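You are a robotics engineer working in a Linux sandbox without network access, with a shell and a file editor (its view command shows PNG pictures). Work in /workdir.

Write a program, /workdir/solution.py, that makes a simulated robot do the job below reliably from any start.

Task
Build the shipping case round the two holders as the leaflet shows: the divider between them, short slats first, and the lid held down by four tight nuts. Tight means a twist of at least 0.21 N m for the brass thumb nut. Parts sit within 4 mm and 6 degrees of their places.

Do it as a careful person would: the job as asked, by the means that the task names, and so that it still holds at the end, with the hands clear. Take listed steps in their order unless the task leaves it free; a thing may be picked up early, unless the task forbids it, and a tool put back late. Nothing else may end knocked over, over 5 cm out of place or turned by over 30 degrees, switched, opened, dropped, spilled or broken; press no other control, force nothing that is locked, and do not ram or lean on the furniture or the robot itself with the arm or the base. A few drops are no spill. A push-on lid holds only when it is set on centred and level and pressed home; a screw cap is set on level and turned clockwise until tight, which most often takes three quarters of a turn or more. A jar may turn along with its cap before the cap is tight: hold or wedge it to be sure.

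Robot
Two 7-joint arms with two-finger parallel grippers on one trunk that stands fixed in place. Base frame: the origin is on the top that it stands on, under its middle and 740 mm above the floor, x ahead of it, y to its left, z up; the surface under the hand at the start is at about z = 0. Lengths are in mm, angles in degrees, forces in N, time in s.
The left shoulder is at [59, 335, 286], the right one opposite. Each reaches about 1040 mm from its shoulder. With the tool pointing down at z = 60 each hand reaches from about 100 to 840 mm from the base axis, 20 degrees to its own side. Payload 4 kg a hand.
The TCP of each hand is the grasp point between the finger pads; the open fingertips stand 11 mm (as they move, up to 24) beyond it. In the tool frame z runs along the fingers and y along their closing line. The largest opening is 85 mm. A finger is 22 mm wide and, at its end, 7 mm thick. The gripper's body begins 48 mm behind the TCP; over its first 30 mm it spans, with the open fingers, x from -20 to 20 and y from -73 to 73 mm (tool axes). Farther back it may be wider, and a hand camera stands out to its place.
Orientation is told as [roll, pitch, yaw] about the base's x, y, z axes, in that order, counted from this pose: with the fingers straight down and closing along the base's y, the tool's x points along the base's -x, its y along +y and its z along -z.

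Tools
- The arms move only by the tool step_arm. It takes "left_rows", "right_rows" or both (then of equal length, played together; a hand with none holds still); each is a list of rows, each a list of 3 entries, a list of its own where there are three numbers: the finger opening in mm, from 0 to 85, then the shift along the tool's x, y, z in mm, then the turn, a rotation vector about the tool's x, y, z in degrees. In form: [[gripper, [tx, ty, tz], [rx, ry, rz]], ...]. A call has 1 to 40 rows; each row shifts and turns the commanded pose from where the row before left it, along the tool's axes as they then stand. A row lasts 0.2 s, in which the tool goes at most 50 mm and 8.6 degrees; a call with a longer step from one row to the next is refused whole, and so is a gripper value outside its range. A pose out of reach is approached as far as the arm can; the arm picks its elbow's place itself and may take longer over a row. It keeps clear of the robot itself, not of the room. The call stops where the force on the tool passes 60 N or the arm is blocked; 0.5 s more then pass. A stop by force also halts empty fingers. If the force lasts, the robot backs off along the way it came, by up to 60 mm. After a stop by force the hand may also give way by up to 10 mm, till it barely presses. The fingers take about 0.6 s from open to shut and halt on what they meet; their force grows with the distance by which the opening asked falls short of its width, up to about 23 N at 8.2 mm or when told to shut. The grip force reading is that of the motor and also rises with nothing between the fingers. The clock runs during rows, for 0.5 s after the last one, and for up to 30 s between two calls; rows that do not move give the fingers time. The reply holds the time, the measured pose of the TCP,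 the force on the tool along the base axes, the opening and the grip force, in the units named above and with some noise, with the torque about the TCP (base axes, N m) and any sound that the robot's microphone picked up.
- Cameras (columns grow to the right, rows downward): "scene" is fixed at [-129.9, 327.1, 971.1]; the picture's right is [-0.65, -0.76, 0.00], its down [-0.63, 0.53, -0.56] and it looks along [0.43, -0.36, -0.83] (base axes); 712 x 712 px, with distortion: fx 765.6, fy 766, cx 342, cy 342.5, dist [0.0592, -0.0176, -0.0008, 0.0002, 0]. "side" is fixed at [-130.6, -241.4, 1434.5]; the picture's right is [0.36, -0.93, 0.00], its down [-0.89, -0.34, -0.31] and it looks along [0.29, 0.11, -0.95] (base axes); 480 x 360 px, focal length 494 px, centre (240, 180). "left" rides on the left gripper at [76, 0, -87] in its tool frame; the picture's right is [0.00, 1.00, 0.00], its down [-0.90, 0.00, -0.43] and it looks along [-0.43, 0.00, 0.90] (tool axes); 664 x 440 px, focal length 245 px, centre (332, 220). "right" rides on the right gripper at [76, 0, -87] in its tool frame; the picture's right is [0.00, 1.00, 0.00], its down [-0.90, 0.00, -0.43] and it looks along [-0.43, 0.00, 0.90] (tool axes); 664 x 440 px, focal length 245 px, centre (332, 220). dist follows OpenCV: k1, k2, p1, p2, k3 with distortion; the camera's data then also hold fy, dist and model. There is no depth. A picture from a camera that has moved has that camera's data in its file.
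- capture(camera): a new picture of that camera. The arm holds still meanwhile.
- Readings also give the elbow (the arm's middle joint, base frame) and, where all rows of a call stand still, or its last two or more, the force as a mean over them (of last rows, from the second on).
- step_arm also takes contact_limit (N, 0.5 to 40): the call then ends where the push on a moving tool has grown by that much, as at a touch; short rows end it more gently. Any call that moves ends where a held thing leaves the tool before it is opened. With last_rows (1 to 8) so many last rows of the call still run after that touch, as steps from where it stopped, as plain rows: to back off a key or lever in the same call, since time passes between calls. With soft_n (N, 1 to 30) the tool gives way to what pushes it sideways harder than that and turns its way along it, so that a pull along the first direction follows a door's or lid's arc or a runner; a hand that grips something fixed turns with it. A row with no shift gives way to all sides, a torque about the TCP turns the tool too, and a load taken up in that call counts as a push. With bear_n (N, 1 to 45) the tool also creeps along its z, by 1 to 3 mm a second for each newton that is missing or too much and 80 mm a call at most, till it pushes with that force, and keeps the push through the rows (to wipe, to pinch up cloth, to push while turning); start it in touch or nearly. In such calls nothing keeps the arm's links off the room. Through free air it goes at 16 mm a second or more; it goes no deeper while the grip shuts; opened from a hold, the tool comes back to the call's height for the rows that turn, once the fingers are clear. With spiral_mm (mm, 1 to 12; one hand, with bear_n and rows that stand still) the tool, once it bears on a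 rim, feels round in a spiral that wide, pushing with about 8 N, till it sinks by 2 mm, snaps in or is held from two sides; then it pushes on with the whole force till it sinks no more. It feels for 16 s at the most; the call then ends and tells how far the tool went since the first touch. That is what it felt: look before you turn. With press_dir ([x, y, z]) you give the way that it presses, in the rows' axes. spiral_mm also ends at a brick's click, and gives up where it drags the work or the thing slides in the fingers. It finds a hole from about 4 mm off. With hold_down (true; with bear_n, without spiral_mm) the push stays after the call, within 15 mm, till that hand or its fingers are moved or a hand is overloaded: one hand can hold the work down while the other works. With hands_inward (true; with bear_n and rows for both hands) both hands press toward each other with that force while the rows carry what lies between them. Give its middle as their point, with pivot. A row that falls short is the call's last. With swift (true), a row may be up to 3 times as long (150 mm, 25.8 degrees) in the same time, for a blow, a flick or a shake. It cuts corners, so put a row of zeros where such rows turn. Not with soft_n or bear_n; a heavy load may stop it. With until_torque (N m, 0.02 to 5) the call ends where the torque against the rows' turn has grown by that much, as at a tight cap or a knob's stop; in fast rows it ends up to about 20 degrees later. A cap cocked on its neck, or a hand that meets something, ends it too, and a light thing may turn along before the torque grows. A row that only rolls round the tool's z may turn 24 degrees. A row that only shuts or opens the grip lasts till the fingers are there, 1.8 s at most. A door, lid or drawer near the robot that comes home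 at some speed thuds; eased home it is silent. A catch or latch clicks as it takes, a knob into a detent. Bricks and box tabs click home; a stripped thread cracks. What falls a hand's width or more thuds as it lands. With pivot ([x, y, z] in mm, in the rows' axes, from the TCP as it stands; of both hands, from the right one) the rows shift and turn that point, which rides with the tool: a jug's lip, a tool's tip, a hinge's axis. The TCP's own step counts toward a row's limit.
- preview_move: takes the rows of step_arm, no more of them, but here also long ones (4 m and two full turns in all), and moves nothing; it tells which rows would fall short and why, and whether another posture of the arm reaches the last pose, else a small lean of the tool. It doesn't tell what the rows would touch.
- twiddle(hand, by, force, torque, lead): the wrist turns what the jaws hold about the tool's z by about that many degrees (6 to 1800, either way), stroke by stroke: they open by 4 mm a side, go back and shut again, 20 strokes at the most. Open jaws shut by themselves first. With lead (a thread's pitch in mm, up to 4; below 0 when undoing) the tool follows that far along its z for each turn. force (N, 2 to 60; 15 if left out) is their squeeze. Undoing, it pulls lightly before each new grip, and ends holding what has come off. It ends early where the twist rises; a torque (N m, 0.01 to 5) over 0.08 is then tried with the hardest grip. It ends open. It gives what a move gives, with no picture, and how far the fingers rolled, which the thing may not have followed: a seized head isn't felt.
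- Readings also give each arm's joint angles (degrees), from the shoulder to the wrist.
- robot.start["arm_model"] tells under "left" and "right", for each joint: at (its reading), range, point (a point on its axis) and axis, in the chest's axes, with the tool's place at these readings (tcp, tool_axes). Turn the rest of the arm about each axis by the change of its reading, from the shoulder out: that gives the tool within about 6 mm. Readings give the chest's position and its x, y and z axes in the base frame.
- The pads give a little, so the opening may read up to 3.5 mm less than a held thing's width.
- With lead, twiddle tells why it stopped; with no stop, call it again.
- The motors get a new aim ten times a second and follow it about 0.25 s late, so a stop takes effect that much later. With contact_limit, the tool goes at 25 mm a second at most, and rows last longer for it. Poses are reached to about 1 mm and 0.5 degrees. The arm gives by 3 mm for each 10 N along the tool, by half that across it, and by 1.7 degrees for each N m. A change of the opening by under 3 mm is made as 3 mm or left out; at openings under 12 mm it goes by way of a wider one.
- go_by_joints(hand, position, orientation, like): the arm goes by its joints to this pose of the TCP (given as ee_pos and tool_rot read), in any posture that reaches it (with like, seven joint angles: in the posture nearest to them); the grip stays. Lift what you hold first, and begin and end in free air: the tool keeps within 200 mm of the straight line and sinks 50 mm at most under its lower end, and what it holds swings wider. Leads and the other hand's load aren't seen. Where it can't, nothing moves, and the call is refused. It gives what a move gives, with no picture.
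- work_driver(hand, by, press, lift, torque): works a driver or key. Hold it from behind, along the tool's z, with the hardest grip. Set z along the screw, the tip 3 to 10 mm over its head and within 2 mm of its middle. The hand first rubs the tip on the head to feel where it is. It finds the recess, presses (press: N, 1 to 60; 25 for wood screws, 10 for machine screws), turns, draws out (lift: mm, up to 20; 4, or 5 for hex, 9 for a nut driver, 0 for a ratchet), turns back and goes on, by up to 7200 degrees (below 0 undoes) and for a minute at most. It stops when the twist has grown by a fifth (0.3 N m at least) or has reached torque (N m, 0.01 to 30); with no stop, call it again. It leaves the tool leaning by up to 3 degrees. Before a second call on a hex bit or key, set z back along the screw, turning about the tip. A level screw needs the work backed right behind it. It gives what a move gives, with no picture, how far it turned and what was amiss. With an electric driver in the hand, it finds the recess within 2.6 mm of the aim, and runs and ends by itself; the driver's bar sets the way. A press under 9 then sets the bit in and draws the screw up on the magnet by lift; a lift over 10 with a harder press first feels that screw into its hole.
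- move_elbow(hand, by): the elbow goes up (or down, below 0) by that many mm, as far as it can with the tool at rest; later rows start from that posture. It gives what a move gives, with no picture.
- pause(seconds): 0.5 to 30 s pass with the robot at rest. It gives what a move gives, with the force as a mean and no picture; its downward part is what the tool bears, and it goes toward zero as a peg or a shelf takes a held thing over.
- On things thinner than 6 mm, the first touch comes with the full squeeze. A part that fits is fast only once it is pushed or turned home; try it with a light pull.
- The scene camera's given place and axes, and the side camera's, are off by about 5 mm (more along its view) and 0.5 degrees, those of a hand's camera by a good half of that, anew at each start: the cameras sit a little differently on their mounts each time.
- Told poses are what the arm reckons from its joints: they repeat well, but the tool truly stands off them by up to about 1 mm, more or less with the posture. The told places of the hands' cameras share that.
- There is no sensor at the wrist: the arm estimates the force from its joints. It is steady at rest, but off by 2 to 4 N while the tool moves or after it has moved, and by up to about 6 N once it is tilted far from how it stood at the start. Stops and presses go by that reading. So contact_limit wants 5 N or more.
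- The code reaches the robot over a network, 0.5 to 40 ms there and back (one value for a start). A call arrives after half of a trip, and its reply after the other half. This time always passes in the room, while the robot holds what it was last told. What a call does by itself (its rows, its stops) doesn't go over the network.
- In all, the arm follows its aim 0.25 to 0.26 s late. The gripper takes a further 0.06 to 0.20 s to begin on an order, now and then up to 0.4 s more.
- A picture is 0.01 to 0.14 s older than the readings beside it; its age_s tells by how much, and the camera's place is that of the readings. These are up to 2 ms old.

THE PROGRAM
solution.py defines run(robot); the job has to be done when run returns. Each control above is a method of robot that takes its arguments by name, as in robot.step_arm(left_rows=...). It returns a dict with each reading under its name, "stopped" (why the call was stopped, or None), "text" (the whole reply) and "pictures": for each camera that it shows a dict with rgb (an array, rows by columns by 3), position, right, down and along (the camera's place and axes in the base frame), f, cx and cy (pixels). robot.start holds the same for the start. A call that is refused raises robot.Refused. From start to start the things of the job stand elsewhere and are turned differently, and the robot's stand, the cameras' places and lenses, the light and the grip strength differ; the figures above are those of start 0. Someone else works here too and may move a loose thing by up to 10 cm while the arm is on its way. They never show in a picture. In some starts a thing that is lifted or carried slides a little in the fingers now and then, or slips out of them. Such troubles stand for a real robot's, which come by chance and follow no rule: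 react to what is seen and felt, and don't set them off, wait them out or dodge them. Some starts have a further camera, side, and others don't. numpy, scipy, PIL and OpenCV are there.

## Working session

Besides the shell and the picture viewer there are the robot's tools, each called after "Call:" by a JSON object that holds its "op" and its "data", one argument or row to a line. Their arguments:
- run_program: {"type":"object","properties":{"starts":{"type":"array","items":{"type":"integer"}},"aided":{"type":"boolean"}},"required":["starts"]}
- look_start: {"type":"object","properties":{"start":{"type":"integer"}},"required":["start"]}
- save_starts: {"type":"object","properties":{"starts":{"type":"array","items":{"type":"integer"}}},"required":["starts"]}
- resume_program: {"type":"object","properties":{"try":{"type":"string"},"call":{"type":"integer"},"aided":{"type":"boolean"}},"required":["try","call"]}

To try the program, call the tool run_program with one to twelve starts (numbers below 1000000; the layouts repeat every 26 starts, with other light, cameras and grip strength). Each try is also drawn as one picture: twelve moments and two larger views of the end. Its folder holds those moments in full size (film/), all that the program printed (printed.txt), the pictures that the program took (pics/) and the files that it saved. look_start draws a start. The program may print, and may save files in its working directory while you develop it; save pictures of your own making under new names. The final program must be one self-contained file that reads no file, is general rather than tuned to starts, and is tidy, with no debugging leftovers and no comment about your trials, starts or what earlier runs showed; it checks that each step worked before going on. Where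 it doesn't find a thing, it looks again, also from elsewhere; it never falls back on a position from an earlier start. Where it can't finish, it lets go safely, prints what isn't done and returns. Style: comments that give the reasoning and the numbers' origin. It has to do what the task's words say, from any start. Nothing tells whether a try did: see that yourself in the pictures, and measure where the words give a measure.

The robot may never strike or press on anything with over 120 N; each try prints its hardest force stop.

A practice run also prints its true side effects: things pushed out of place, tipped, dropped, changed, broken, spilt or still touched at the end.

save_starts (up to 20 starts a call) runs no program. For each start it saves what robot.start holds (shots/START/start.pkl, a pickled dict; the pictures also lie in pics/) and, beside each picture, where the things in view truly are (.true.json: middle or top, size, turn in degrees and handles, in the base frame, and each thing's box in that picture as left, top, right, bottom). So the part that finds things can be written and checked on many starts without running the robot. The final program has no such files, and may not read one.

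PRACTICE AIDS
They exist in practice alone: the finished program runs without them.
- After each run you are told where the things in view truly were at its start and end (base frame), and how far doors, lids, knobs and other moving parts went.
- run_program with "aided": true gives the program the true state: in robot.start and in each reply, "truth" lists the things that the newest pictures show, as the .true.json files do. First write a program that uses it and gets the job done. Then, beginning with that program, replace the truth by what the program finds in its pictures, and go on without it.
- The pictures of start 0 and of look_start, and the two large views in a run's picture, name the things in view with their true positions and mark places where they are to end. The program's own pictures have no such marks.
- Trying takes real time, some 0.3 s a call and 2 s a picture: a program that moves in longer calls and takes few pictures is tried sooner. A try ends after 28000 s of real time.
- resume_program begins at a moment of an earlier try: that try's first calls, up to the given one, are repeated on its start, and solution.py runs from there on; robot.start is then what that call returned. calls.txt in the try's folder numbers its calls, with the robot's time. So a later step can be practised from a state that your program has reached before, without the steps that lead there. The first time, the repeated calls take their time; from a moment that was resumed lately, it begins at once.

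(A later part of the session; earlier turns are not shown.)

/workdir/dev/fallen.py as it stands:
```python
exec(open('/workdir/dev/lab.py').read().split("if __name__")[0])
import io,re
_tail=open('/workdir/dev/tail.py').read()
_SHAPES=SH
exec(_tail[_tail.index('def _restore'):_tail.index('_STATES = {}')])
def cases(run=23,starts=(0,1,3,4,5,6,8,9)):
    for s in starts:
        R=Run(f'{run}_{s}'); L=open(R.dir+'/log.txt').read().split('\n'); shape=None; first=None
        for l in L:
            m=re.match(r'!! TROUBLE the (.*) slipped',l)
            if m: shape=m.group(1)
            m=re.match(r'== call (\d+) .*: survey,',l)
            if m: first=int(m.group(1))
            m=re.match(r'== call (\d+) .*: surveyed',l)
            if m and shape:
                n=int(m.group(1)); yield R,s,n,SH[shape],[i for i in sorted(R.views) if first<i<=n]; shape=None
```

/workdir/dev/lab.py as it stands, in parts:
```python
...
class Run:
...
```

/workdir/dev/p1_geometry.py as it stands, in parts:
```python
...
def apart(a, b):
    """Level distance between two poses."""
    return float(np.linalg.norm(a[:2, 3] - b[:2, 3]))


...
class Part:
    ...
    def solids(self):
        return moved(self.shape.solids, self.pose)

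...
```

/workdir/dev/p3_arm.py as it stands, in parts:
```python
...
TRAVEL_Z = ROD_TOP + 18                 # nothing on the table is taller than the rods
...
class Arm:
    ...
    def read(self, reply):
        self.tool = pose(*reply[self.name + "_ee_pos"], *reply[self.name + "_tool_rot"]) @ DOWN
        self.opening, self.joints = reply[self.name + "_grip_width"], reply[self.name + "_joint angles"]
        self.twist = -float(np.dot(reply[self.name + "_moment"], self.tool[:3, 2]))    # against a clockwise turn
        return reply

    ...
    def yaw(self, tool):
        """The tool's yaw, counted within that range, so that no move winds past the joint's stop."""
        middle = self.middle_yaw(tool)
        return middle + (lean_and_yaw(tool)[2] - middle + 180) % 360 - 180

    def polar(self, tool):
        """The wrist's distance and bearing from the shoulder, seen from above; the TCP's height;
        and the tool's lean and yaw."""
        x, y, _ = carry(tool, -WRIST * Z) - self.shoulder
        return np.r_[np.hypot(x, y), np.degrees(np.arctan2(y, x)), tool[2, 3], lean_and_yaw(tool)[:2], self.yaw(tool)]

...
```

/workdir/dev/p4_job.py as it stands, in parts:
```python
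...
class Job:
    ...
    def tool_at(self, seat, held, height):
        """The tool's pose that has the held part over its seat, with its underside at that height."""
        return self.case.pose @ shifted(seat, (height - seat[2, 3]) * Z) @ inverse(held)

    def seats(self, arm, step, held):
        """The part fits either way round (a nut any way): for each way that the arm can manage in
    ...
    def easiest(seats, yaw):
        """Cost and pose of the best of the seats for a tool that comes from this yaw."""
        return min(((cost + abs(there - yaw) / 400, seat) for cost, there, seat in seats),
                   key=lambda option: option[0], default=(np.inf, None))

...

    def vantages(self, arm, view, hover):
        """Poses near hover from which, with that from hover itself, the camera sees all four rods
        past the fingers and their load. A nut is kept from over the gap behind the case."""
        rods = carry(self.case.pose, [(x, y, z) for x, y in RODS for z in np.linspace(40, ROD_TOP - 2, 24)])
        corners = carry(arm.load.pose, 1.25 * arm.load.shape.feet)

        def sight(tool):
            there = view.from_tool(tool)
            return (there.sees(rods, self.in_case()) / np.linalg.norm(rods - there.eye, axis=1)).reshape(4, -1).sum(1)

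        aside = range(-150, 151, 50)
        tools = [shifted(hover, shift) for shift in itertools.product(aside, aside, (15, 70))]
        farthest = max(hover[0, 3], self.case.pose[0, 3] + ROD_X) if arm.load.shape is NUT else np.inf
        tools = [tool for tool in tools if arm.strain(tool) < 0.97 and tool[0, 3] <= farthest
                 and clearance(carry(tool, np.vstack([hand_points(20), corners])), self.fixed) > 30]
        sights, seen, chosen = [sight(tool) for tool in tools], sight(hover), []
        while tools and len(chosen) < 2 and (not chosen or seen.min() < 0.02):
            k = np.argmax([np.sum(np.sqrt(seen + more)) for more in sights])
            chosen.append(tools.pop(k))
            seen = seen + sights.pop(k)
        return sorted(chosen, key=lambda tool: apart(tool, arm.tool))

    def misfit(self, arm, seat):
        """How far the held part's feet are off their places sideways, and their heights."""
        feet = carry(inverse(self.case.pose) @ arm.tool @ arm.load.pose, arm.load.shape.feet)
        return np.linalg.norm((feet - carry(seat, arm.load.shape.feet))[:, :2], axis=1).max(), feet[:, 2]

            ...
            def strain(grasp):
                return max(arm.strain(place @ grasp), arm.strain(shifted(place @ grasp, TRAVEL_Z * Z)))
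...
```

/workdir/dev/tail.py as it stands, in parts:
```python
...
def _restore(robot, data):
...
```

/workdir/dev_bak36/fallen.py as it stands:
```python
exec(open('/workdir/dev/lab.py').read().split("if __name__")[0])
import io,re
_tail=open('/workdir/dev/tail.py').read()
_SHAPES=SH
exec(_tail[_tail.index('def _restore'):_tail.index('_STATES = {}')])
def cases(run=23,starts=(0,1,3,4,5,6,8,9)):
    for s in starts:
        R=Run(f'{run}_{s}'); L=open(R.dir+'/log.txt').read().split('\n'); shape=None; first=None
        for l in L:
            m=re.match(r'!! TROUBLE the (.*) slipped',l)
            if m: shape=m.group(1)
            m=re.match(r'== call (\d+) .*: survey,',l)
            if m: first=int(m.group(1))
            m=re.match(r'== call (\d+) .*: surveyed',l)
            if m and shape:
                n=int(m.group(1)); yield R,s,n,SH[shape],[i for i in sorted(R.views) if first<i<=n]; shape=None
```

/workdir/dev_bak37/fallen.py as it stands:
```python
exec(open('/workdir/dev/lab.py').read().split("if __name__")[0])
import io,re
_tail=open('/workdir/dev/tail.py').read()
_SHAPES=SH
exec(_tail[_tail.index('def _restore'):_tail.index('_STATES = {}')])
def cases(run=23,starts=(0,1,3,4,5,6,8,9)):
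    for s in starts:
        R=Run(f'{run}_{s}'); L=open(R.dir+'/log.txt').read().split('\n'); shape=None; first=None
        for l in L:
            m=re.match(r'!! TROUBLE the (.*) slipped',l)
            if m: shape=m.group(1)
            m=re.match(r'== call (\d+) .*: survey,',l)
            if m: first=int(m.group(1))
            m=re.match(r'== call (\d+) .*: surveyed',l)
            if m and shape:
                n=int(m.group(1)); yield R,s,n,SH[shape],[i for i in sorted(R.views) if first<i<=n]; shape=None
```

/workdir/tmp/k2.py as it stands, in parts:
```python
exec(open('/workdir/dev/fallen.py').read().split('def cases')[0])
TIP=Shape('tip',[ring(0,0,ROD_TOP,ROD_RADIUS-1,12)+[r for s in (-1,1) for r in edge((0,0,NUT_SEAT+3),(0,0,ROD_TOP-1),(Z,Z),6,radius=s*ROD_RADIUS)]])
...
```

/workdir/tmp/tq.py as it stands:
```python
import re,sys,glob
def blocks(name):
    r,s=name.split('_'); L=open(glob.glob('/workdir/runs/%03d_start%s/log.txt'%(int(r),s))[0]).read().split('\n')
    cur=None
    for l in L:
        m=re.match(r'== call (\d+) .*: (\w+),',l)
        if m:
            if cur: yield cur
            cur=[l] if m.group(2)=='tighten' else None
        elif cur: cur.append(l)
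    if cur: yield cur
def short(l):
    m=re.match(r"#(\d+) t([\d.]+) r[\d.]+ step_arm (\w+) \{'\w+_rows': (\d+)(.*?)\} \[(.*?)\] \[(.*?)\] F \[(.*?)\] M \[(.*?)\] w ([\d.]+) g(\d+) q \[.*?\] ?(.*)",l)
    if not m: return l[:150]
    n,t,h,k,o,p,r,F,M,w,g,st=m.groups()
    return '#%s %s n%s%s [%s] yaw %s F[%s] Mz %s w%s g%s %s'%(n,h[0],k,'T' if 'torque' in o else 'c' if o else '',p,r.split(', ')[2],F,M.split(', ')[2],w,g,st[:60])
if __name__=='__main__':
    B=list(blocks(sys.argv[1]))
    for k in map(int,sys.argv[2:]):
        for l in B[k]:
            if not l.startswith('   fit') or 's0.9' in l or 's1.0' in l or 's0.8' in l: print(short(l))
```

```bash
cd /workdir && cat > tmp/tq2.py <<'E'
exec(open('/workdir/tmp/tq.py').read().split("if __name__")[0])
import numpy as np
def rows(b):
    for l in b:
        m=re.match(r"#(\d+) t([\d.]+) r[\d.]+ step_arm (\w+) \{'\w+_rows': (\d+)(.*?)\} \[(.*?)\] \[(.*?)\] F \[(.*?)\] M \[(.*?)\] w ([\d.]+) g(\d+) q \[.*?\] ?(.*)",l)
        if m:
            n,t,h,k,o,p,r,F,M,w,g,st=m.groups()
            yield dict(n=int(n),h=h,k=int(k),T='torque' in o,yaw=float(r.split(', ')[2]),M=float(M.split(', ')[2]),w=float(w),g=int(g),st=st,z=float(p.split(', ')[2]))
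if __name__=='__main__':
  for name in ['37_%d'%s for s in range(112,124)]+['28_7','28_9','28_22','28_25']:
    out=[];gs=[];tab={}
    for b in blocks(name):
        R=list(rows(b))
        last=max(i for i,r in enumerate(R) if r['g']>10)
        i=last
        while R[i]['g']>10: i-=1
        seq=R[i+1:last+1]; off=np.mean([R[i]['M'],R[last+1]['M']]); gs+=[r['g'] for r in seq]
        if any(r['T'] for r in seq): continue
        out.append(max(r['M'] for r in seq)-off)
    print(name,'g%.0f'%np.median(gs),'n',len(out),'peak mean %.2f min %.2f'%(np.mean(out),min(out)),np.round(out[:12],2))
E
python3 tmp/tq2.py; python3 tmp/tq.py 37_114 20 21 22 23 | cut -c1-150
```

```text
37_112 g22 n 7 peak mean 0.31 min 0.15 [0.34 0.4  0.25 0.39 0.15 0.24 0.38]
37_113 g28 n 10 peak mean 0.47 min 0.39 [0.6  0.47 0.62 0.45 0.44 0.42 0.42 0.39 0.49 0.44]
37_114 g31 n 54 peak mean 0.49 min 0.28 [0.44 0.66 0.64 0.46 0.47 0.38 0.55 0.54 0.61 0.46 0.55 0.37]
37_115 g29 n 7 peak mean 0.48 min 0.43 [0.43 0.49 0.46 0.46 0.52 0.53 0.46]
37_116 g22 n 7 peak mean 0.40 min 0.24 [0.48 0.45 0.24 0.36 0.44 0.42 0.38]
37_117 g35 n 11 peak mean 0.56 min 0.44 [0.68 0.56 0.54 0.62 0.62 0.58 0.44 0.57 0.53 0.54 0.5 ]
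37_118 g33 n 7 peak mean 0.57 min 0.46 [0.46 0.66 0.54 0.58 0.46 0.66 0.6 ]
37_119 g28 n 7 peak mean 0.50 min 0.30 [0.65 0.41 0.5  0.55 0.3  0.59 0.48]
37_120 g31 n 7 peak mean 0.50 min 0.41 [0.54 0.52 0.58 0.52 0.42 0.5  0.46]
37_121 g42 n 7 peak mean 0.71 min 0.47 [0.72 0.7  0.86 0.56 0.82 0.48 0.82]
37_122 g38 n 10 peak mean 0.63 min 0.52 [0.54 0.88 0.58 0.62 0.66 0.52 0.68 0.57 0.64 0.6 ]
37_123 g29 n 7 peak mean 0.48 min 0.33 [0.44 0.38 0.46 0.66 0.52 0.58 0.33]
28_7 g36 n 7 peak mean 0.63 min 0.46 [0.58 0.56 0.82 0.67 0.61 0.72 0.46]
28_9 g40 n 7 peak mean 0.62 min 0.51 [0.72 0.56 0.54 0.78 0.51 0.61 0.62]
28_22 g41 n 7 peak mean 0.62 min 0.40 [0.62 0.83 0.58 0.66 0.4  0.76 0.5 ]
28_25 g24 n 3 peak mean 0.48 min 0.47 [0.47 0.48 0.5 ]
== call 1422 real 4250s: tighten, 3 steps left, next tighten
#1423 l n15 [419.6, 501.3, 300.7] yaw 40.0 F[-0.9, 2.2, 1.0] Mz -0.23 w35.7 g0  
#1424 r n15 [467.2, -210.9, 250.5] yaw -146.2 F[-1.1, -0.9, -0.6] Mz 0.03 w35.3 g0  
#1427 r n8 [467.6, -211.0, 250.4] yaw 33.7 F[-2.0, -0.6, -0.8] Mz -0.1 w35.3 g0  
#1430 r n10c [466.5, -210.9, 210.3] yaw 33.5 F[-0.4, -0.2, 0.9] Mz -0.1 w35.3 g0  
#1431 r n1 [466.4, -210.9, 210.2] yaw 33.5 F[-0.8, 0.5, 0.7] Mz -0.08 w27.7 g31  
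#1432 r n1 [466.4, -210.7, 210.2] yaw 26.4 F[-1.3, -0.2, 0.8] Mz -0.12 w26.2 g31  
#1433 r n1 [466.5, -210.5, 210.1] yaw 20.3 F[0.0, -0.9, 0.1] Mz 0.36 w25.8 g31  
#1434 r n1 [466.4, -210.5, 210.0] yaw 13.4 F[-1.1, -1.5, -0.2] Mz 0.39 w27.4 g31  
#1435 r n1 [466.4, -210.5, 210.0] yaw 12.8 F[-1.1, -1.3, 0.3] Mz -0.04 w35.3 g0  
#1436 r n1 [466.5, -211.2, 249.7] yaw 12.8 F[-1.5, 0.3, -1.1] Mz -0.1 w35.3 g0  
#1439 r n8 [466.9, -210.8, 250.0] yaw -167.7 F[-1.6, -0.3, -0.2] Mz -0.04 w35.3 g0  
== call 1441 real 4297s: tighten, 2 steps left, next tighten
#1442 r n5 [343.7, -212.2, 251.8] yaw -139.9 F[-1.2, -0.6, 0.1] Mz -0.01 w35.3 g0  
#1445 r n8 [344.6, -212.6, 251.7] yaw 40.4 F[-1.2, -0.5, -0.2] Mz -0.09 w35.3 g0  
#1448 r n10c [342.6, -210.5, 210.9] yaw 40.2 F[-0.7, 0.0, 0.9] Mz 0.0 w35.3 g0  
#1449 r n1 [342.8, -210.6, 210.9] yaw 39.9 F[-0.2, -0.8, 0.8] Mz 0.06 w26.2 g31  
#1450 r n1 [342.7, -210.6, 210.8] yaw 33.8 F[0.3, 0.1, 0.5] Mz 0.35 w27.4 g30  
#1451 r n1 [342.8, -210.5, 210.6] yaw 26.6 F[-0.9, -0.6, -0.4] Mz 0.18 w28.1 g31  
#1452 r n1 [342.8, -210.5, 210.6] yaw 26.1 F[-1.4, -0.3, -0.3] Mz -0.05 w35.0 g0  
#1453 r n1 [342.9, -210.7, 251.1] yaw 26.0 F[-1.0, -0.3, -1.4] Mz -0.05 w35.0 g0  
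#1456 r n8 [342.4, -210.6, 250.9] yaw -154.1 F[-1.9, 0.3, -0.8] Mz -0.18 w35.0 g0  
== call 1458 real 4326s: tighten, 1 steps left, next tighten
#1459 r n20 [419.5, -499.7, 299.7] yaw -40.1 F[-1.4, -0.1, -0.3] Mz -0.07 w35.0 g0  
#1460 l n15 [466.8, -6.2, 250.1] yaw 93.1 F[-0.8, 1.1, 0.6] Mz -0.08 w35.7 g0  
#1463 l n8 [467.3, -7.2, 250.8] yaw -86.6 F[-0.5, -1.2, 0.6] Mz 0.01 w35.7 g0  
#1466 l n9c [466.8, -4.7, 210.0] yaw -86.5 F[-0.6, 0.3, 1.3] Mz -0.04 w35.7 g0  
#1467 l n1 [467.7, -4.6, 210.0] yaw -86.6 F[-2.1, 1.2, 1.9] Mz -0.06 w28.1 g31  
#1468 l n14T [467.9, -4.4, 209.8] yaw -112.5 F[-0.9, 0.9, 0.3] Mz 0.16 w25.8 g31 stopped in row 2 (left hand): the torque grew by the amount 
#1469 l n1 [467.9, -4.3, 209.6] yaw -112.8 F[-0.3, 1.0, 0.3] Mz 0.02 w35.3 g0  
#1470 l n2 [467.4, -4.4, 209.0] yaw -86.8 F[0.4, -0.7, -0.5] Mz -0.05 w35.3 g0  
#1471 l n1c [468.4, -4.2, 210.4] yaw -86.8 F[0.7, -0.4, -0.5] Mz -0.01 w35.3 g0  
#1472 l n1 [467.8, -4.1, 211.3] yaw -86.8 F[-0.1, -1.1, -0.9] Mz -0.06 w28.1 g30  
#1473 l n1 [467.7, -4.2, 211.2] yaw -93.3 F[-1.1, -1.0, 0.1] Mz 0.17 w28.1 g30  
#1474 l n1 [467.7, -4.3, 211.2] yaw -100.7 F[-1.4, -1.0, -1.3] Mz -0.17 w27.4 g30  
#1475 l n1 [467.8, -4.1, 211.1] yaw -107.9 F[-0.1, 0.5, -0.9] Mz -0.11 w26.2 g30  
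#1476 l n1 [468.1, -3.6, 211.2] yaw -113.7 F[0.8, 0.9, 0.8] Mz 0.44 w26.2 g31  
#1477 l n1 [467.9, -4.1, 211.1] yaw -121.0 F[1.1, 0.3, -0.1] Mz 0.31 w27.4 g30  
#1478 l n1 [468.0, -4.1, 211.0] yaw -128.2 F[-2.0, 2.0, -1.4] Mz 0.25 w27.7 g31  
#1479 l n1 [468.0, -4.1, 211.0] yaw -128.7 F[-2.6, 2.4, -1.6] Mz -0.04 w35.0 g0  
#1480 l n1 [468.7, -4.1, 251.4] yaw -128.7 F[-0.1, -0.4, -0.4] Mz -0.16 w35.0 g0  
#1483 l n8 [468.4, -3.7, 251.0] yaw 51.2 F[0.1, 0.4, -0.3] Mz -0.04 w35.0 g0  
== call 1485 real 4382s: tighten, 3 steps left, next tighten
#1486 l n5 [343.1, -6.0, 251.0] yaw 83.0 F[0.0, 0.3, 1.7] Mz -0.09 w35.0 g0  
#1489 l n8 [342.6, -6.2, 251.0] yaw -96.9 F[-0.6, 0.0, 0.0] Mz -0.19 w35.0 g0  
#1492 l n10c [344.0, -4.4, 210.0] yaw -97.1 F[-1.1, 0.2, 0.2] Mz -0.01 w35.0 g0  
#1493 l n1 [343.9, -4.3, 209.9] yaw -97.2 F[-1.4, 0.3, 0.3] Mz -0.07 w27.0 g30  
#1494 l n14T [343.9, -4.3, 209.5] yaw -109.2 F[-0.9, 1.8, 1.8] Mz 0.07 w26.2 g30 stopped in row 2 (left hand): the torque grew by the amount 
#1495 l n1 [343.8, -4.4, 209.4] yaw -109.1 F[-0.4, 0.9, 1.5] Mz -0.01 w35.7 g0  
#1496 l n1 [343.9, -4.4, 209.9] yaw -97.1 F[0.5, 2.2, -1.2] Mz 0.03 w35.7 g0  
#1497 l n1c [343.7, -4.3, 209.8] yaw -97.2 F[0.4, 2.0, -1.1] Mz -0.04 w35.7 g0  
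#1498 l n1 [343.7, -4.4, 209.9] yaw -97.3 F[0.2, 2.2, -0.6] Mz -0.1 w27.0 g31  
#1499 l n1 [343.7, -4.4, 209.8] yaw -103.9 F[-0.8, 0.0, -0.3] Mz 0.06 w25.8 g31  
#1500 l n1 [343.8, -4.2, 209.8] yaw -110.3 F[-1.2, -0.2, -0.3] Mz 0.4 w27.0 g31  
#1501 l n1 [343.9, -4.0, 209.7] yaw -117.6 F[2.4, 1.2, -1.1] Mz 0.14 w27.7 g31  
#1502 l n1 [343.1, -4.3, 210.3] yaw -118.1 F[-1.1, 1.4, 1.3] Mz -0.04 w35.7 g0  
#1503 l n1 [343.8, -3.8, 250.6] yaw -118.1 F[-1.4, -0.6, -2.9] Mz -0.11 w35.7 g0  
#1506 l n8 [342.7, -4.1, 250.4] yaw 61.8 F[-1.1, 0.2, 0.4] Mz 0.13 w35.7 g0  
   fit604 nut  [1505, 1508] (343.9 -3.7 182.7 | -0.1 0.2 0.4) moved [1.1, 2.2, -4.3, 0.0, 0.0, 0.0] s0.83
```

```bash
cd /workdir && python3 tmp/tq.py 37_116 2 3 | grep -v "^   fit" | sed -E 's/\[[-0-9.]+, [-0-9.]+, ([0-9.]+)\] yaw/z\1 yaw/; s/F\[[^]]*\] //' | awk '/== call/||/TROUBLE/{print;next} /g2[0-9]/{printf "%s %s %s %s %s %s %s| ", $1,$3,$4,$6,$8,$9,($11?"STOP":""); next} /n1c/{print ""}' | cut -c1-1200; W=200 dev/lg 37_116 "doesn't get tight" 0 3
```

```text
== call 892 real 2665s: tighten, 4 steps left, next tighten
#900 n1 z208.5 -75.9 0.22 w26.9 | #901 n14T z207.2 -46.1 -0.02 w25.6 | 
#905 n1 z208.8 -75.9 -0.01 w27.5 | #906 n14T z206.6 -46.1 0.14 w25.6 | 
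#910 n1 z209.1 -75.9 -0.11 w27.5 | #911 n14T z207.9 -126.2 0.04 w25.9 STOP| 
#915 n1 z209.0 -76.0 -0.04 w25.6 | #916 n1 z209.0 -82.9 -0.13 w25.6 | #917 n1 z209.0 -90.1 0.05 w25.6 | #918 n1 z209.0 -97.1 0.02 w25.6 | #919 n1 z208.9 -104.2 -0.05 w25.6 | #920 n1 z208.9 -110.9 -0.03 w25.6 | #921 n1 z208.8 -118.3 -0.02 w25.6 | #922 n1 z208.8 -125.1 -0.19 w25.6 | #923 n12T z208.6 -152.9 0.06 w25.6 STOP| 
#927 n1 z208.7 -75.9 -0.14 w27.5 | #928 n1 z208.7 -83.3 -0.12 w27.5 | #929 n1 z208.7 -90.1 -0.07 w27.5 | #930 n1 z208.7 -97.1 -0.05 w27.5 | #931 n1 z208.6 -104.2 0.03 w27.5 | #932 n1 z208.6 -110.9 -0.01 w27.5 | #933 n1 z208.6 -118.1 0.15 w27.5 | #934 n1 z208.6 -125.0 -0.12 w27.5 | #935 n12T z207.7 116.2 0.01 w25.6 STOP| 
#939 n1 z208.6 -76.1 -0.01 w27.2 | #940 n1 z208.5 -82.9 0.01 w27.2 | #941 n1 z208.5 -89.8 -0.02 w27.2 | #942 n1 z208.5 -96.9 0.0 w27.2 | #943 n1 z208.5 -104.1 -0.01 w27.2 | #944 n1 z208.4 -110.8 0.1 w27.2 | #945 n1 z208.4 -118.1 0.09 w27.2 | #946 n1 z208.3 -124.9 0.08 w27.2 | #947 n12T z207.6 -46.3 0.23 w25.6 | 
#951 n1 z209.7 -76.5 0.07 w27.5 | #952 n1 z209.6 -83.2 0.01 w27.5 | #953 n1 z209.6 -89.9 -0.08 w27.5 | #954 n1 z209.6 -97.2 -0.05 w27.5 | #955 n1 z209.5 -104.5 -0.08 w27.5 | #956 n1 z209.5 -111.3 0.03 w27.5 | #957 n1 z209.4 -118.2 0.05 w27.2 | #958 n1 z209.3 -125.3 0.1 w25.6 | #959 n12T z208.5 -46.0 0.04 w25.6 | 
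#963 n1 z209.6 -76.2 -0.03 w27.5 | #964 n1 z209.4 -82.8 -0.08 w27.5 | #965 n1 z209.4 -90.0 -0.08 w27.5 | #966 n1 z209.2 -97.1 -0.2 w27.5 | #967 n1 z209.1 -103.8 -0.01 w27.5 | #968 n1 z208.9 -111.3 -0.01 w27.5 | #969 n1 z208.6 -118.3 -0.16 w26.9 | #970 n1 z208.5 -124.9 -0.03 w25.9 | #971 n12T z208.1 167.5 0.13 w25.9 STOP| 
#975 n1 z209.1 -75.7 -0.05 w27.5 | #976 n1 z209.1 -83.1 -0.02 w27.5 | #977 n1 z209.1 -89.8 -0.04 w27.5 | #978 n1 z209.1 -96.9 0.0 w27.5 | #979 n1 z209.0 -104.0 0.19 w27.5 | #980 n1 z209.0 -110.9 0.06 w27.5 | #981 n1 z209.0 -117.7 0.01 w27.5 | #982 n1 z208.9 -125.0 0.09 w27.5 | #983 n12T z207.4 -46.0 0.09 w27.5 | 
#987 n1 z208.4 -76.0 0.08 w25.9 | #988 n1 z208.4 -83.1 0.12 w25.9 | #989 n1 z208.4 -90.0 0.05 w25.9 | #990 n1 z208.3 -97.1 -0.01 w25.9 | #991 n1 z208.2 -104.1 0.05 w25.9 | #992 n1 z208.2 -110.9 -0.04 w25.9 | #993 n1 z208.2 -117.9 0.04 w25.9 | #994 n1 z208.3 -125.1 -0.1 w25.9 | #995 n12T z208.1 -149.0 -0.08 w25.9 STOP| 
#999 n1 z209.1 -76.0 0.08 w28.0 | #1000 n1 z209.1 -82.7 0.0 w28.0 | #1001 n1 z209.0 -89.6 0.08 w28.0 | #1002 n1 z208.6 -96.7 0.0 w28.0 | #1003 n1 z208.3 -103.9 0.0 w27.5 | #1004 n1 z207.9 -111.2 -0.1 w27.2 | #1005 n1 z207.5 -118.1 -0.11 w25.9 | #1006 n1 z207.4 -124.5 0.18 w25.9 | #1007 n12T z207.0 -153.2 -0.19 w25.9 STOP| 
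#1011 n1 z208.9 -76.2 0.01 w27.5 | #1012 n1 z208.8 -83.1 0.13 w28.0 | #1013 n1 z208.6 -90.1 0.04 w28.0 | #1014 n1 z208.6 -97.2 0.08 w27.5 | #1015 n1 z208.6 -104.6 0.04 w26.4 | #1016 n1 z208.7 -110.7 0.37 w25.9 | #1017 n1 z208.6 -117.6 0.33 w25.9 | #1018 n1 z208.6 -124.7 0.36 w25.9 | #1019 n1 z208.6 -131.5 0.33 w25.9 | #1020 n1 z208.5 -138.5 0.17 w26.4 | #1021 n12T z207.3 -46.4 0.2 w25.9 | !! TROUBLE the nut doesn't get tight
== call 1042 real 3418s: tighten, 4 steps left, next tighten
#1050 n1 z209.2 -75.7 0.17 w27.5 | #1051 n1 z209.1 -83.1 0.01 w26.9 | #1052 n1 z209.0 -89.5 0.17 w25.9 | #1053 n1 z209.0 -96.1 0.28 w26.9 | #1054 n1 z208.9 -103.5 0.18 w27.5 | 
!! TROUBLE the nut doesn't get tight
#1024 t1333.8 left {1} [463.7, 109.5, 239.7] [0.2, -0.1, -75.8] F [-0.2, 2.6, -1.7] w 35.2 g0 q [74, 47, 87, 91, -47, 87, -89]  
== call 1024 real 3383s: survey, 4 steps left, next tighten
#1025 t1342.0 left {35} [392.3, 478.1, 268.7] [-0.2, 25.1, 9.9] F [0.7, -1.9, 0.4] w 85.1 g0 q [-41, 32, -34, 81, 16, 97, 176]  
```

```bash
cd /workdir && for s in 118 119 121 123; do echo "=== $s"; W=190 dev/lg 37_$s "REFUSED" 9 7 | grep -v "^   fit\|misfit"; done
```

```text
=== 118
== call 479 real 954s: insert, 10 steps left, next long slat
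#482 t626.4 left {19} [382.4, 189.7, 318.6] [-0.2, 20.1, 90.7] F [1.1, -0.4, 1.5] w 17.9 g33 q [-54, 11, -70, 103, -10, 67, 78]  
#485 t629.3 left {5} [232.4, 140.4, 318.2] [-0.1, 20.4, 90.8] F [0.7, -0.3, -0.4] w 17.9 g32 q [-51, -28, -43, 120, -39, 87, 105]  
#488 t632.2 left {6} [355.6, 185.7, 429.4] [0.3, 0.3, 91.0] F [-0.4, -1.3, -1.6] w 17.9 g33 q [-90, -18, -86, 80, -19, 101, 89]  
#489 t633.5 move_elbow left {'by': 100} [355.1, 185.4, 429.0] [0.3, 0.4, 91.0] F [0.6, -0.7, -0.6] w 17.9 g33 q [-93, -10, -102, 80, -10, 98, 78]  
#490 REFUSED go_by_joints it found no way there; nothing moved
#491 t635.3 left {6} [333.7, 90.6, 246.6] [-0.1, 19.9, 90.3] F [0.7, -0.2, 0.5] w 17.9 g33 q [-99, -13, -111, 116, -37, 60, 96]  
#494 t637.5 left {3, cl8} [332.8, 89.6, 238.0] [-0.1, 19.8, 90.9] F [1.0, -0.3, 1.6] w 17.9 g33 q [-99, -14, -111, 117, -38, 59, 97]  
#495 t638.3 left {1, cl8} [333.1, 89.6, 234.2] [-0.1, 20.4, 90.3] F [0.9, -1.1, 1.0] w 17.9 g33 q [-100, -14, -112, 118, -40, 59, 99]  
=== 119
== call 543 real 1133s: insert, 10 steps left, next long slat
#546 t724.1 right {14} [392.0, -215.4, 317.3] [0.1, 19.6, -90.3] F [1.3, -3.2, -0.3] w 18.0 g28 q [-54, 12, -65, 102, -9, 69, 82]  
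#549 t726.7 right {5} [242.2, -165.3, 316.2] [0.4, 19.9, -89.9] F [2.8, -3.5, 0.6] w 18.0 g28 q [-53, -26, -42, 120, -36, 86, 110]  
#552 t729.7 right {6} [369.3, -226.2, 430.1] [-0.3, 0.1, -90.2] F [1.6, -2.6, -1.0] w 18.0 g28 q [-96, -14, -92, 80, -14, 99, 92]  
#553 t730.8 move_elbow right {'by': 100} [369.5, -226.7, 430.5] [-0.2, 0.1, -90.2] F [1.1, -1.9, -1.1] w 18.0 g28 q [-98, -10, -99, 80, -11, 98, 88]  
#554 REFUSED go_by_joints it found no way there; nothing moved
#555 t732.5 right {6} [342.7, -114.9, 244.3] [0.3, 19.7, -89.9] F [0.3, -3.5, -0.9] w 18.0 g28 q [-102, -14, -108, 116, -38, 62, 102]  
#558 t734.7 right {3, cl8} [341.9, -114.3, 235.8] [-0.1, 19.9, -90.0] F [1.7, -3.6, 0.2] w 18.0 g27 q [-104, -15, -109, 117, -40, 62, 104]  
#559 t735.4 right {1, cl8} [342.0, -114.3, 231.7] [0.2, 20.3, -90.3] F [1.8, -3.0, 0.0] w 18.0 g28 q [-104, -15, -109, 118, -40, 61, 105]  
=== 121
== call 520 real 1067s: insert, 10 steps left, next long slat
#523 t716.8 left {18} [391.7, 180.6, 315.2] [-0.1, 20.1, 89.6] F [1.4, 2.2, -2.7] w 17.9 g42 q [-46, 12, -63, 102, -9, 67, 78]  
#526 t719.3 left {5} [242.1, 130.6, 261.7] [-0.2, 20.5, 89.5] F [2.1, 2.1, -1.7] w 17.9 g42 q [-47, -19, -52, 127, -39, 68, 102]  
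#529 t722.4 left {7} [352.1, 182.2, 429.9] [0.1, 0.2, 89.6] F [1.0, 0.5, -3.2] w 17.9 g41 q [-88, -14, -92, 80, -14, 99, 84]  
#530 t723.5 move_elbow left {'by': 100} [351.9, 182.3, 429.6] [0.1, 0.2, 89.6] F [0.4, 1.2, -3.0] w 17.9 g41 q [-90, -10, -99, 81, -11, 98, 80]  
#531 REFUSED go_by_joints it found no way there; nothing moved
#532 t725.2 left {6} [343.4, 82.2, 246.4] [-0.2, 20.4, 89.7] F [0.8, 2.1, -2.2] w 17.9 g41 q [-100, -16, -110, 114, -40, 63, 99]  
   SLID to (-7.7 0.1 36.0 | -180.0 -19.3 -0.1) s0.98
#535 t727.0 left {1, cl8} [342.8, 80.4, 244.4] [0.0, 19.3, 89.3] F [-0.1, 2.5, -3.4] w 17.9 g42 q [-100, -17, -110, 113, -40, 63, 98]  
#536 t727.7 left {1, cl8} [343.5, 80.7, 240.9] [0.1, 19.4, 89.7] F [0.7, 1.9, -3.7] w 17.9 g41 q [-100, -17, -110, 114, -40, 63, 99]  
=== 123
== call 499 real 1006s: insert, 10 steps left, next long slat
#502 t685.7 left {19} [391.9, 194.6, 315.4] [0.0, 19.9, 90.0] F [-0.5, -1.8, -2.2] w 18.2 g29 q [-49, 12, -65, 102, -9, 68, 79]  
#505 t688.3 left {5} [242.8, 144.0, 261.8] [0.0, 20.3, 90.1] F [0.4, -0.9, 0.8] w 18.2 g29 q [-48, -20, -50, 128, -38, 70, 104]  
#508 t691.7 left {7} [360.2, 197.4, 429.1] [0.2, -0.3, 90.1] F [0.8, -4.2, -0.5] w 18.2 g29 q [-92, -13, -94, 80, -13, 99, 86]  
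#509 t692.7 move_elbow left {'by': 100} [360.1, 197.5, 429.8] [0.1, -0.3, 90.1] F [1.2, -3.1, -0.6] w 18.2 g29 q [-95, -10, -102, 80, -10, 98, 81]  
#510 REFUSED go_by_joints it found no way there; nothing moved
#511 t694.5 left {6} [344.1, 94.7, 246.3] [0.2, 20.2, 90.4] F [0.3, 0.7, 0.3] w 18.2 g29 q [-102, -15, -111, 114, -39, 62, 99]  
#514 t696.8 left {3, cl8} [344.4, 94.4, 238.4] [0.1, 20.2, 89.8] F [0.2, -0.2, 2.0] w 18.2 g29 q [-103, -16, -112, 115, -40, 62, 101]  
#515 t697.5 left {1, cl8} [342.8, 94.0, 232.6] [0.1, 20.2, 89.9] F [-0.3, -0.7, 0.7] w 18.2 g29 q [-104, -16, -112, 116, -41, 61, 102]  
```

```bash
cd /workdir && for s in 118 119 123; do echo "=== $s"; W=190 dev/lg 37_$s "TROUBLE.*out of reach" 14 9 | grep -v "^   fit\|misfit"; done; echo; grep -c "go_by_joints" runs/03[67]_*/log.txt | tr '\n' ' ' | sed 's/runs\///g; s/\/log.txt//g'; grep -h "go_by_joints" runs/0{25,28,29,36,37}_*/log.txt | grep -vc REFUSED;  grep -h "go_by_joints" runs/0{25,28,29,36,37}_*/log.txt | grep -c REFUSED
```

```text
=== 118
#494 t637.5 left {3, cl8} [332.8, 89.6, 238.0] [-0.1, 19.8, 90.9] F [1.0, -0.3, 1.6] w 17.9 g33 q [-99, -14, -111, 117, -38, 59, 97]  
#495 t638.3 left {1, cl8} [333.1, 89.6, 234.2] [-0.1, 20.4, 90.3] F [0.9, -1.1, 1.0] w 17.9 g33 q [-100, -14, -112, 118, -40, 59, 99]  
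#496 t640.6 left {9, cl8} [333.2, 89.8, 198.6] [0.0, 20.4, 90.9] F [0.6, -0.6, 0.8] w 17.9 g33 q [-106, -19, -115, 122, -46, 56, 107]  
#499 t642.8 left {1} [333.2, 89.4, 199.5] [0.5, 19.9, 91.1] F [0.5, -1.4, 0.3] w 26.0 g0 q [-106, -19, -115, 121, -46, 56, 106]  
#500 t643.7 left {1} [333.2, 89.5, 243.5] [0.3, 20.1, 91.1] F [0.0, 0.5, 1.2] w 26.0 g0 q [-99, -14, -110, 116, -38, 60, 96]  
== call 502 real 998s: put_in, 9 steps left, next lid
   plan 0.3s cost 0.6 right lid  (192.4 120.5 -0.0 | -0.0 0.0 92.7) tool (192.6 115.7 37.7 | 0.0 20.0 -87.3) w18 o38 
#503 t649.0 left {17} [456.6, 484.8, 296.8] [0.2, 1.1, 43.5] F [1.7, -0.6, 1.2] w 26.0 g0 q [-175, -22, -138, 86, -15, 79, 175]  
#504 t649.7 left {1} [494.1, 471.5, 292.5] [0.9, 2.2, 47.0] F [1.2, -0.8, 0.7] w 26.0 g0 q [-175, -27, -138, 79, -18, 82, 170]  
!! TROUBLE the left hand didn't get where it was sent: out of reach
== call 504 real 1003s: survey, 9 steps left, next lid
#505 t651.4 left {6} [373.6, 436.0, 429.6] [-0.5, -0.2, 46.9] F [1.1, -1.3, 0.6] w 26.0 g0 q [-157, -5, -130, 81, -4, 96, 160]  
#506 t652.2 move_elbow left {'by': 100} [373.5, 436.2, 429.7] [-0.4, -0.1, 46.9] F [1.4, -0.6, 1.1] w 26.0 g0 q [-158, -5, -130, 81, -4, 96, 160]  
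#507 t658.5 go_by_joints left {'position': [394.2, 441.4, 430.0], 'orientation': [-0.0, -0.0, 107.6], 'like': [-17.6, 5.0, 0.0, 80.0, 0.0, 95.0, 70.0]} [394.5, 441.4, 429.5] [-0.1, -0.1, 107
#508 t661.8 left {14} [419.6, 499.5, 299.9] [-0.3, 0.0, 39.8] F [0.3, -0.4, 0.3] w 26.0 g0 q [-45, 15, -25, 92, 6, 74, 159]  
#509 t663.8 right {7} [391.1, -461.5, 270.2] [0.0, 25.1, -10.0] F [1.4, -1.0, -1.6] w 85.1 g0 q [-54, 44, -70, 82, 31, 104, 154]  
#512 t667.2 right {9} [491.3, -392.0, 320.4] [0.0, 15.1, -69.9] F [-1.6, -1.8, -2.1] w 85.1 g0 q [-48, 34, -57, 74, 13, 90, 105]  
#515 t671.6 right {14} [410.3, -422.0, 289.9] [0.0, 0.1, -150.1] F [1.4, -0.3, -0.4] w 85.1 g0 q [-44, 12, -35, 99, 7, 71, 37]  
#518 t674.4 right {6} [400.8, -241.4, 260.3] [0.0, 9.6, -130.0] F [-1.0, 0.2, -1.3] w 85.1 g0 q [-32, 7, -45, 111, -1, 56, 38]  
=== 119
#558 t734.7 right {3, cl8} [341.9, -114.3, 235.8] [-0.1, 19.9, -90.0] F [1.7, -3.6, 0.2] w 18.0 g27 q [-104, -15, -109, 117, -40, 62, 104]  
#559 t735.4 right {1, cl8} [342.0, -114.3, 231.7] [0.2, 20.3, -90.3] F [1.8, -3.0, 0.0] w 18.0 g28 q [-104, -15, -109, 118, -40, 61, 105]  
#560 t737.5 right {8, cl8} [341.7, -113.7, 196.6] [-0.2, 19.9, -89.9] F [0.6, -3.9, -0.5] w 18.0 g28 q [-109, -20, -112, 121, -47, 59, 113]  
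#563 t740.0 right {1} [341.7, -113.5, 196.9] [-0.4, 20.1, -90.0] F [0.1, -3.7, -1.3] w 26.0 g0 q [-109, -20, -113, 121, -47, 59, 113]  
#564 t740.7 right {1} [341.9, -114.3, 243.7] [-0.3, 20.1, -90.0] F [-0.3, -4.4, -1.3] w 26.0 g0 q [-103, -14, -109, 116, -38, 63, 103]  
== call 566 real 1169s: put_in, 9 steps left, next lid
   plan 0.3s cost 0.6 left lid  (191.5 -128.9 -0.3 | -0.2 -0.1 82.0) tool (192.1 -124.1 37.4 | -0.2 19.9 81.9) w18 o38 
#567 t745.5 right {16} [452.6, -485.1, 297.0] [-0.1, 1.2, -43.8] F [0.1, -1.7, -1.0] w 26.0 g0 q [-175, -21, -137, 87, -15, 79, 175]  
#568 t746.2 right {1} [486.5, -471.2, 292.9] [-0.4, 2.4, -47.2] F [1.9, -3.3, -1.2] w 26.0 g0 q [-174, -26, -137, 81, -18, 82, 170]  
!! TROUBLE the right hand didn't get where it was sent: out of reach
== call 568 real 1173s: survey, 9 steps left, next lid
#569 t747.9 right {6} [371.1, -438.1, 429.9] [0.2, 0.0, -47.6] F [-0.4, -2.1, -0.2] w 26.0 g0 q [-158, -5, -130, 81, -4, 96, 160]  
#570 t748.7 move_elbow right {'by': 100} [371.5, -438.4, 429.8] [0.1, 0.2, -47.6] F [-0.5, -2.2, -0.2] w 26.0 g0 q [-158, -5, -130, 80, -4, 97, 160]  
#571 t754.9 go_by_joints right {'position': [390.5, -444.3, 430.0], 'orientation': [0.0, -0.0, -108.2], 'like': [-18.2, 5.0, 0.0, 80.0, 0.0, 95.0, 70.0]} [390.1, -443.8, 430.2] [0.1, 0.2, -1
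#572 t758.3 right {14} [419.6, -501.5, 299.7] [0.0, -0.1, -40.1] F [2.2, -1.7, -0.5] w 26.0 g0 q [-44, 15, -23, 92, 6, 74, 159]  
#573 t760.7 left {6} [390.9, 478.4, 270.0] [-0.2, 25.1, 10.1] F [0.4, -2.2, 0.6] w 85.2 g0 q [-57, 49, -76, 81, 35, 108, 151]  
#576 t764.1 left {9} [491.3, 408.2, 319.9] [0.3, 15.0, 70.2] F [0.2, -0.9, -0.2] w 85.2 g0 q [-52, 38, -65, 73, 19, 92, 101]  
#579 t768.6 left {14} [411.1, 438.3, 289.0] [-0.1, 0.0, 149.8] F [1.8, 1.2, 0.9] w 85.2 g0 q [-52, 14, -43, 98, 10, 72, 37]  
#582 t771.4 left {6} [401.1, 257.3, 261.8] [-0.3, 9.8, 130.1] F [1.2, 1.5, -0.2] w 85.2 g0 q [-44, 8, -56, 111, 1, 56, 39]  
=== 123
#516 t698.2 left {1, cl8} [343.7, 95.1, 232.7] [-0.1, 20.4, 90.1] F [-1.2, -0.7, -0.7] w 18.2 g29 q [-104, -16, -112, 116, -41, 61, 102]  
#517 t700.4 left {8, cl8} [343.6, 94.6, 198.7] [-0.2, 20.4, 90.1] F [0.3, -1.8, 1.8] w 18.2 g28 q [-108, -20, -115, 120, -47, 58, 110]  
#520 t702.9 left {1} [343.6, 94.6, 198.7] [-0.2, 20.4, 90.1] F [0.4, -1.8, 2.5] w 26.1 g0 q [-108, -20, -115, 120, -47, 58, 110]  
#521 t703.6 left {1} [344.2, 94.5, 244.0] [-0.3, 20.5, 90.0] F [-0.8, -0.7, -0.6] w 26.1 g0 q [-102, -15, -111, 115, -39, 62, 100]  
== call 523 real 1049s: put_in, 9 steps left, next lid
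   plan 0.3s cost 0.6 right lid  (194.0 59.1 -0.1 | 0.0 0.1 96.3) tool (194.5 54.4 37.6 | -0.0 19.9 -83.7) w18 o38 
#524 t708.8 left {17} [456.5, 483.9, 296.0] [0.2, 1.4, 43.4] F [-0.6, -3.5, -1.2] w 26.1 g0 q [-176, -22, -138, 86, -15, 79, 175]  
#525 t709.6 left {1} [494.1, 469.7, 290.5] [0.8, 2.7, 46.7] F [-2.6, 1.4, -0.5] w 26.1 g0 q [-175, -28, -138, 80, -18, 83, 170]  
!! TROUBLE the left hand didn't get where it was sent: out of reach
== call 525 real 1053s: survey, 9 steps left, next lid
#526 t711.3 left {6} [374.6, 435.7, 430.3] [-0.4, 0.0, 46.6] F [0.5, -2.0, -0.6] w 26.1 g0 q [-156, -5, -128, 80, -5, 96, 161]  
#527 t712.1 move_elbow left {'by': 100} [374.8, 435.9, 430.3] [-0.3, 0.2, 46.6] F [0.4, -2.1, -0.5] w 26.1 g0 q [-156, -6, -128, 80, -5, 97, 161]  
#528 t718.4 go_by_joints left {'position': [394.0, 441.4, 430.0], 'orientation': [0.0, -0.0, 107.6], 'like': [-17.6, 5.0, 0.0, 80.0, 0.0, 95.0, 70.0]} [394.4, 441.2, 430.0] [0.1, 0.0, 107.5]
#529 t721.7 left {14} [419.9, 500.4, 300.4] [0.0, -0.4, 40.0] F [0.0, -1.1, 0.9] w 26.1 g0 q [-44, 14, -24, 92, 6, 74, 159]  
#530 t723.7 right {7} [391.3, -461.6, 270.3] [0.0, 25.1, -10.0] F [-0.6, -0.6, 0.8] w 85.1 g0 q [-55, 45, -71, 82, 32, 105, 153]  
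#533 t727.1 right {9} [491.0, -391.9, 320.8] [0.1, 15.4, -69.9] F [-2.0, -0.7, -0.6] w 85.1 g0 q [-49, 35, -59, 74, 14, 90, 104]  
#536 t731.7 right {14} [411.3, -421.6, 289.9] [0.4, 0.2, -150.1] F [-1.5, -1.5, 1.3] w 85.1 g0 q [-45, 12, -36, 99, 7, 71, 37]  
#539 t734.5 right {5} [401.3, -242.2, 260.1] [0.1, 9.8, -130.0] F [0.7, -1.4, -1.3] w 85.1 g0 q [-36, 8, -49, 111, 0, 56, 37]  

036_start100:1 036_start101:2 036_start102:0 036_start103:0 036_start104:0 036_start105:1 036_start106:1 036_start107:0 036_start108:0 036_start109:0 036_start110:0 036_start111:0 037_start112:0 037_start113:1 037_start114:0 037_start115:0 037_start116:0 037_start117:0 037_start118:3 037_start119:2 037_start120:0 037_start121:3 037_start122:0 037_start123:3 31
7
```

```bash
cd /workdir && cat > tmp/v1.py <<'E'
exec(open('/workdir/dev/fallen.py').read().split('def cases')[0])
src=open('/workdir/dev/p4_job.py').read()
f=src[src.index('    def vantages'):src.index('    def misfit')].replace('\n    ','\n')[4:]
f=f.replace('def vantages(self, arm, view, hover)','def vant(self, arm, view, hover, lim)').replace('arm.strain(tool) < 0.97','arm.strain(tool) < 0.97 and arm.polar(tool)[0] > lim').replace('return sorted(chosen, key=lambda tool: apart(tool, arm.tool))','return chosen, seen')
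exec(f)
for name in sys.argv[1:]:
    R=Run(name); L=open(R.dir+'/log.txt').read().split('\n')
    for l in L:
        m=re.match(r'== call (\d+) .*: insert,.*next (.*)',l)
        if not m: continue
        n=int(m.group(1)); job=_restore(None,R.states[n]); arm=job.busy; step=job.steps[0]
        view=R.view(min(i for i in R.views if i>n)); view.load=arm.load.solids()
        _,seat=job.easiest(job.seats(arm,step,arm.load.pose),arm.yaw(arm.tool)); hover=job.tool_at(seat,arm.load.pose,TRAVEL_Z)
        a,sa=vant(job,arm,view,hover,0); b,sb=vant(job,arm,view,hover,280)
        if len(a)!=len(b) or not np.allclose(a,b): print(name,n,step.shape.name,arm.name,'hover %.0f'%arm.polar(hover)[0],'old',[round(arm.polar(t)[0]) for t in a],np.round(sa,2),'new',[round(arm.polar(t)[0]) for t in b],np.round(sb,2))
E
python3 tmp/v1.py 37_112 37_114 37_118 37_119 37_121 37_117
```

```text
37_112 489 long slat left hover 371 old [363, 272] [0.04 0.05 0.03 0.06] new [363, 410] [0.05 0.05 0.03 0.06]
37_118 479 long slat left hover 304 old [323, 192] [0.04 0.05 0.03 0.06] new [323, 430] [0.05 0.05 0.02 0.06]
37_119 174 short slat right hover 314 old [250] [0.1  0.1  0.1  0.06] new [295] [0.07 0.07 0.13 0.07]
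37_119 543 long slat right hover 305 old [334, 194] [0.03 0.06 0.04 0.05] new [334, 438] [0.02 0.06 0.05 0.05]
37_121 354 long slat left hover 319 old [207] [0.08 0.06 0.04 0.06] new [337] [0.09 0.05 0.04 0.06]
37_121 520 long slat left hover 319 old [337, 207] [0.04 0.06 0.03 0.06] new [337, 387] [0.04 0.04 0.03 0.06]
```

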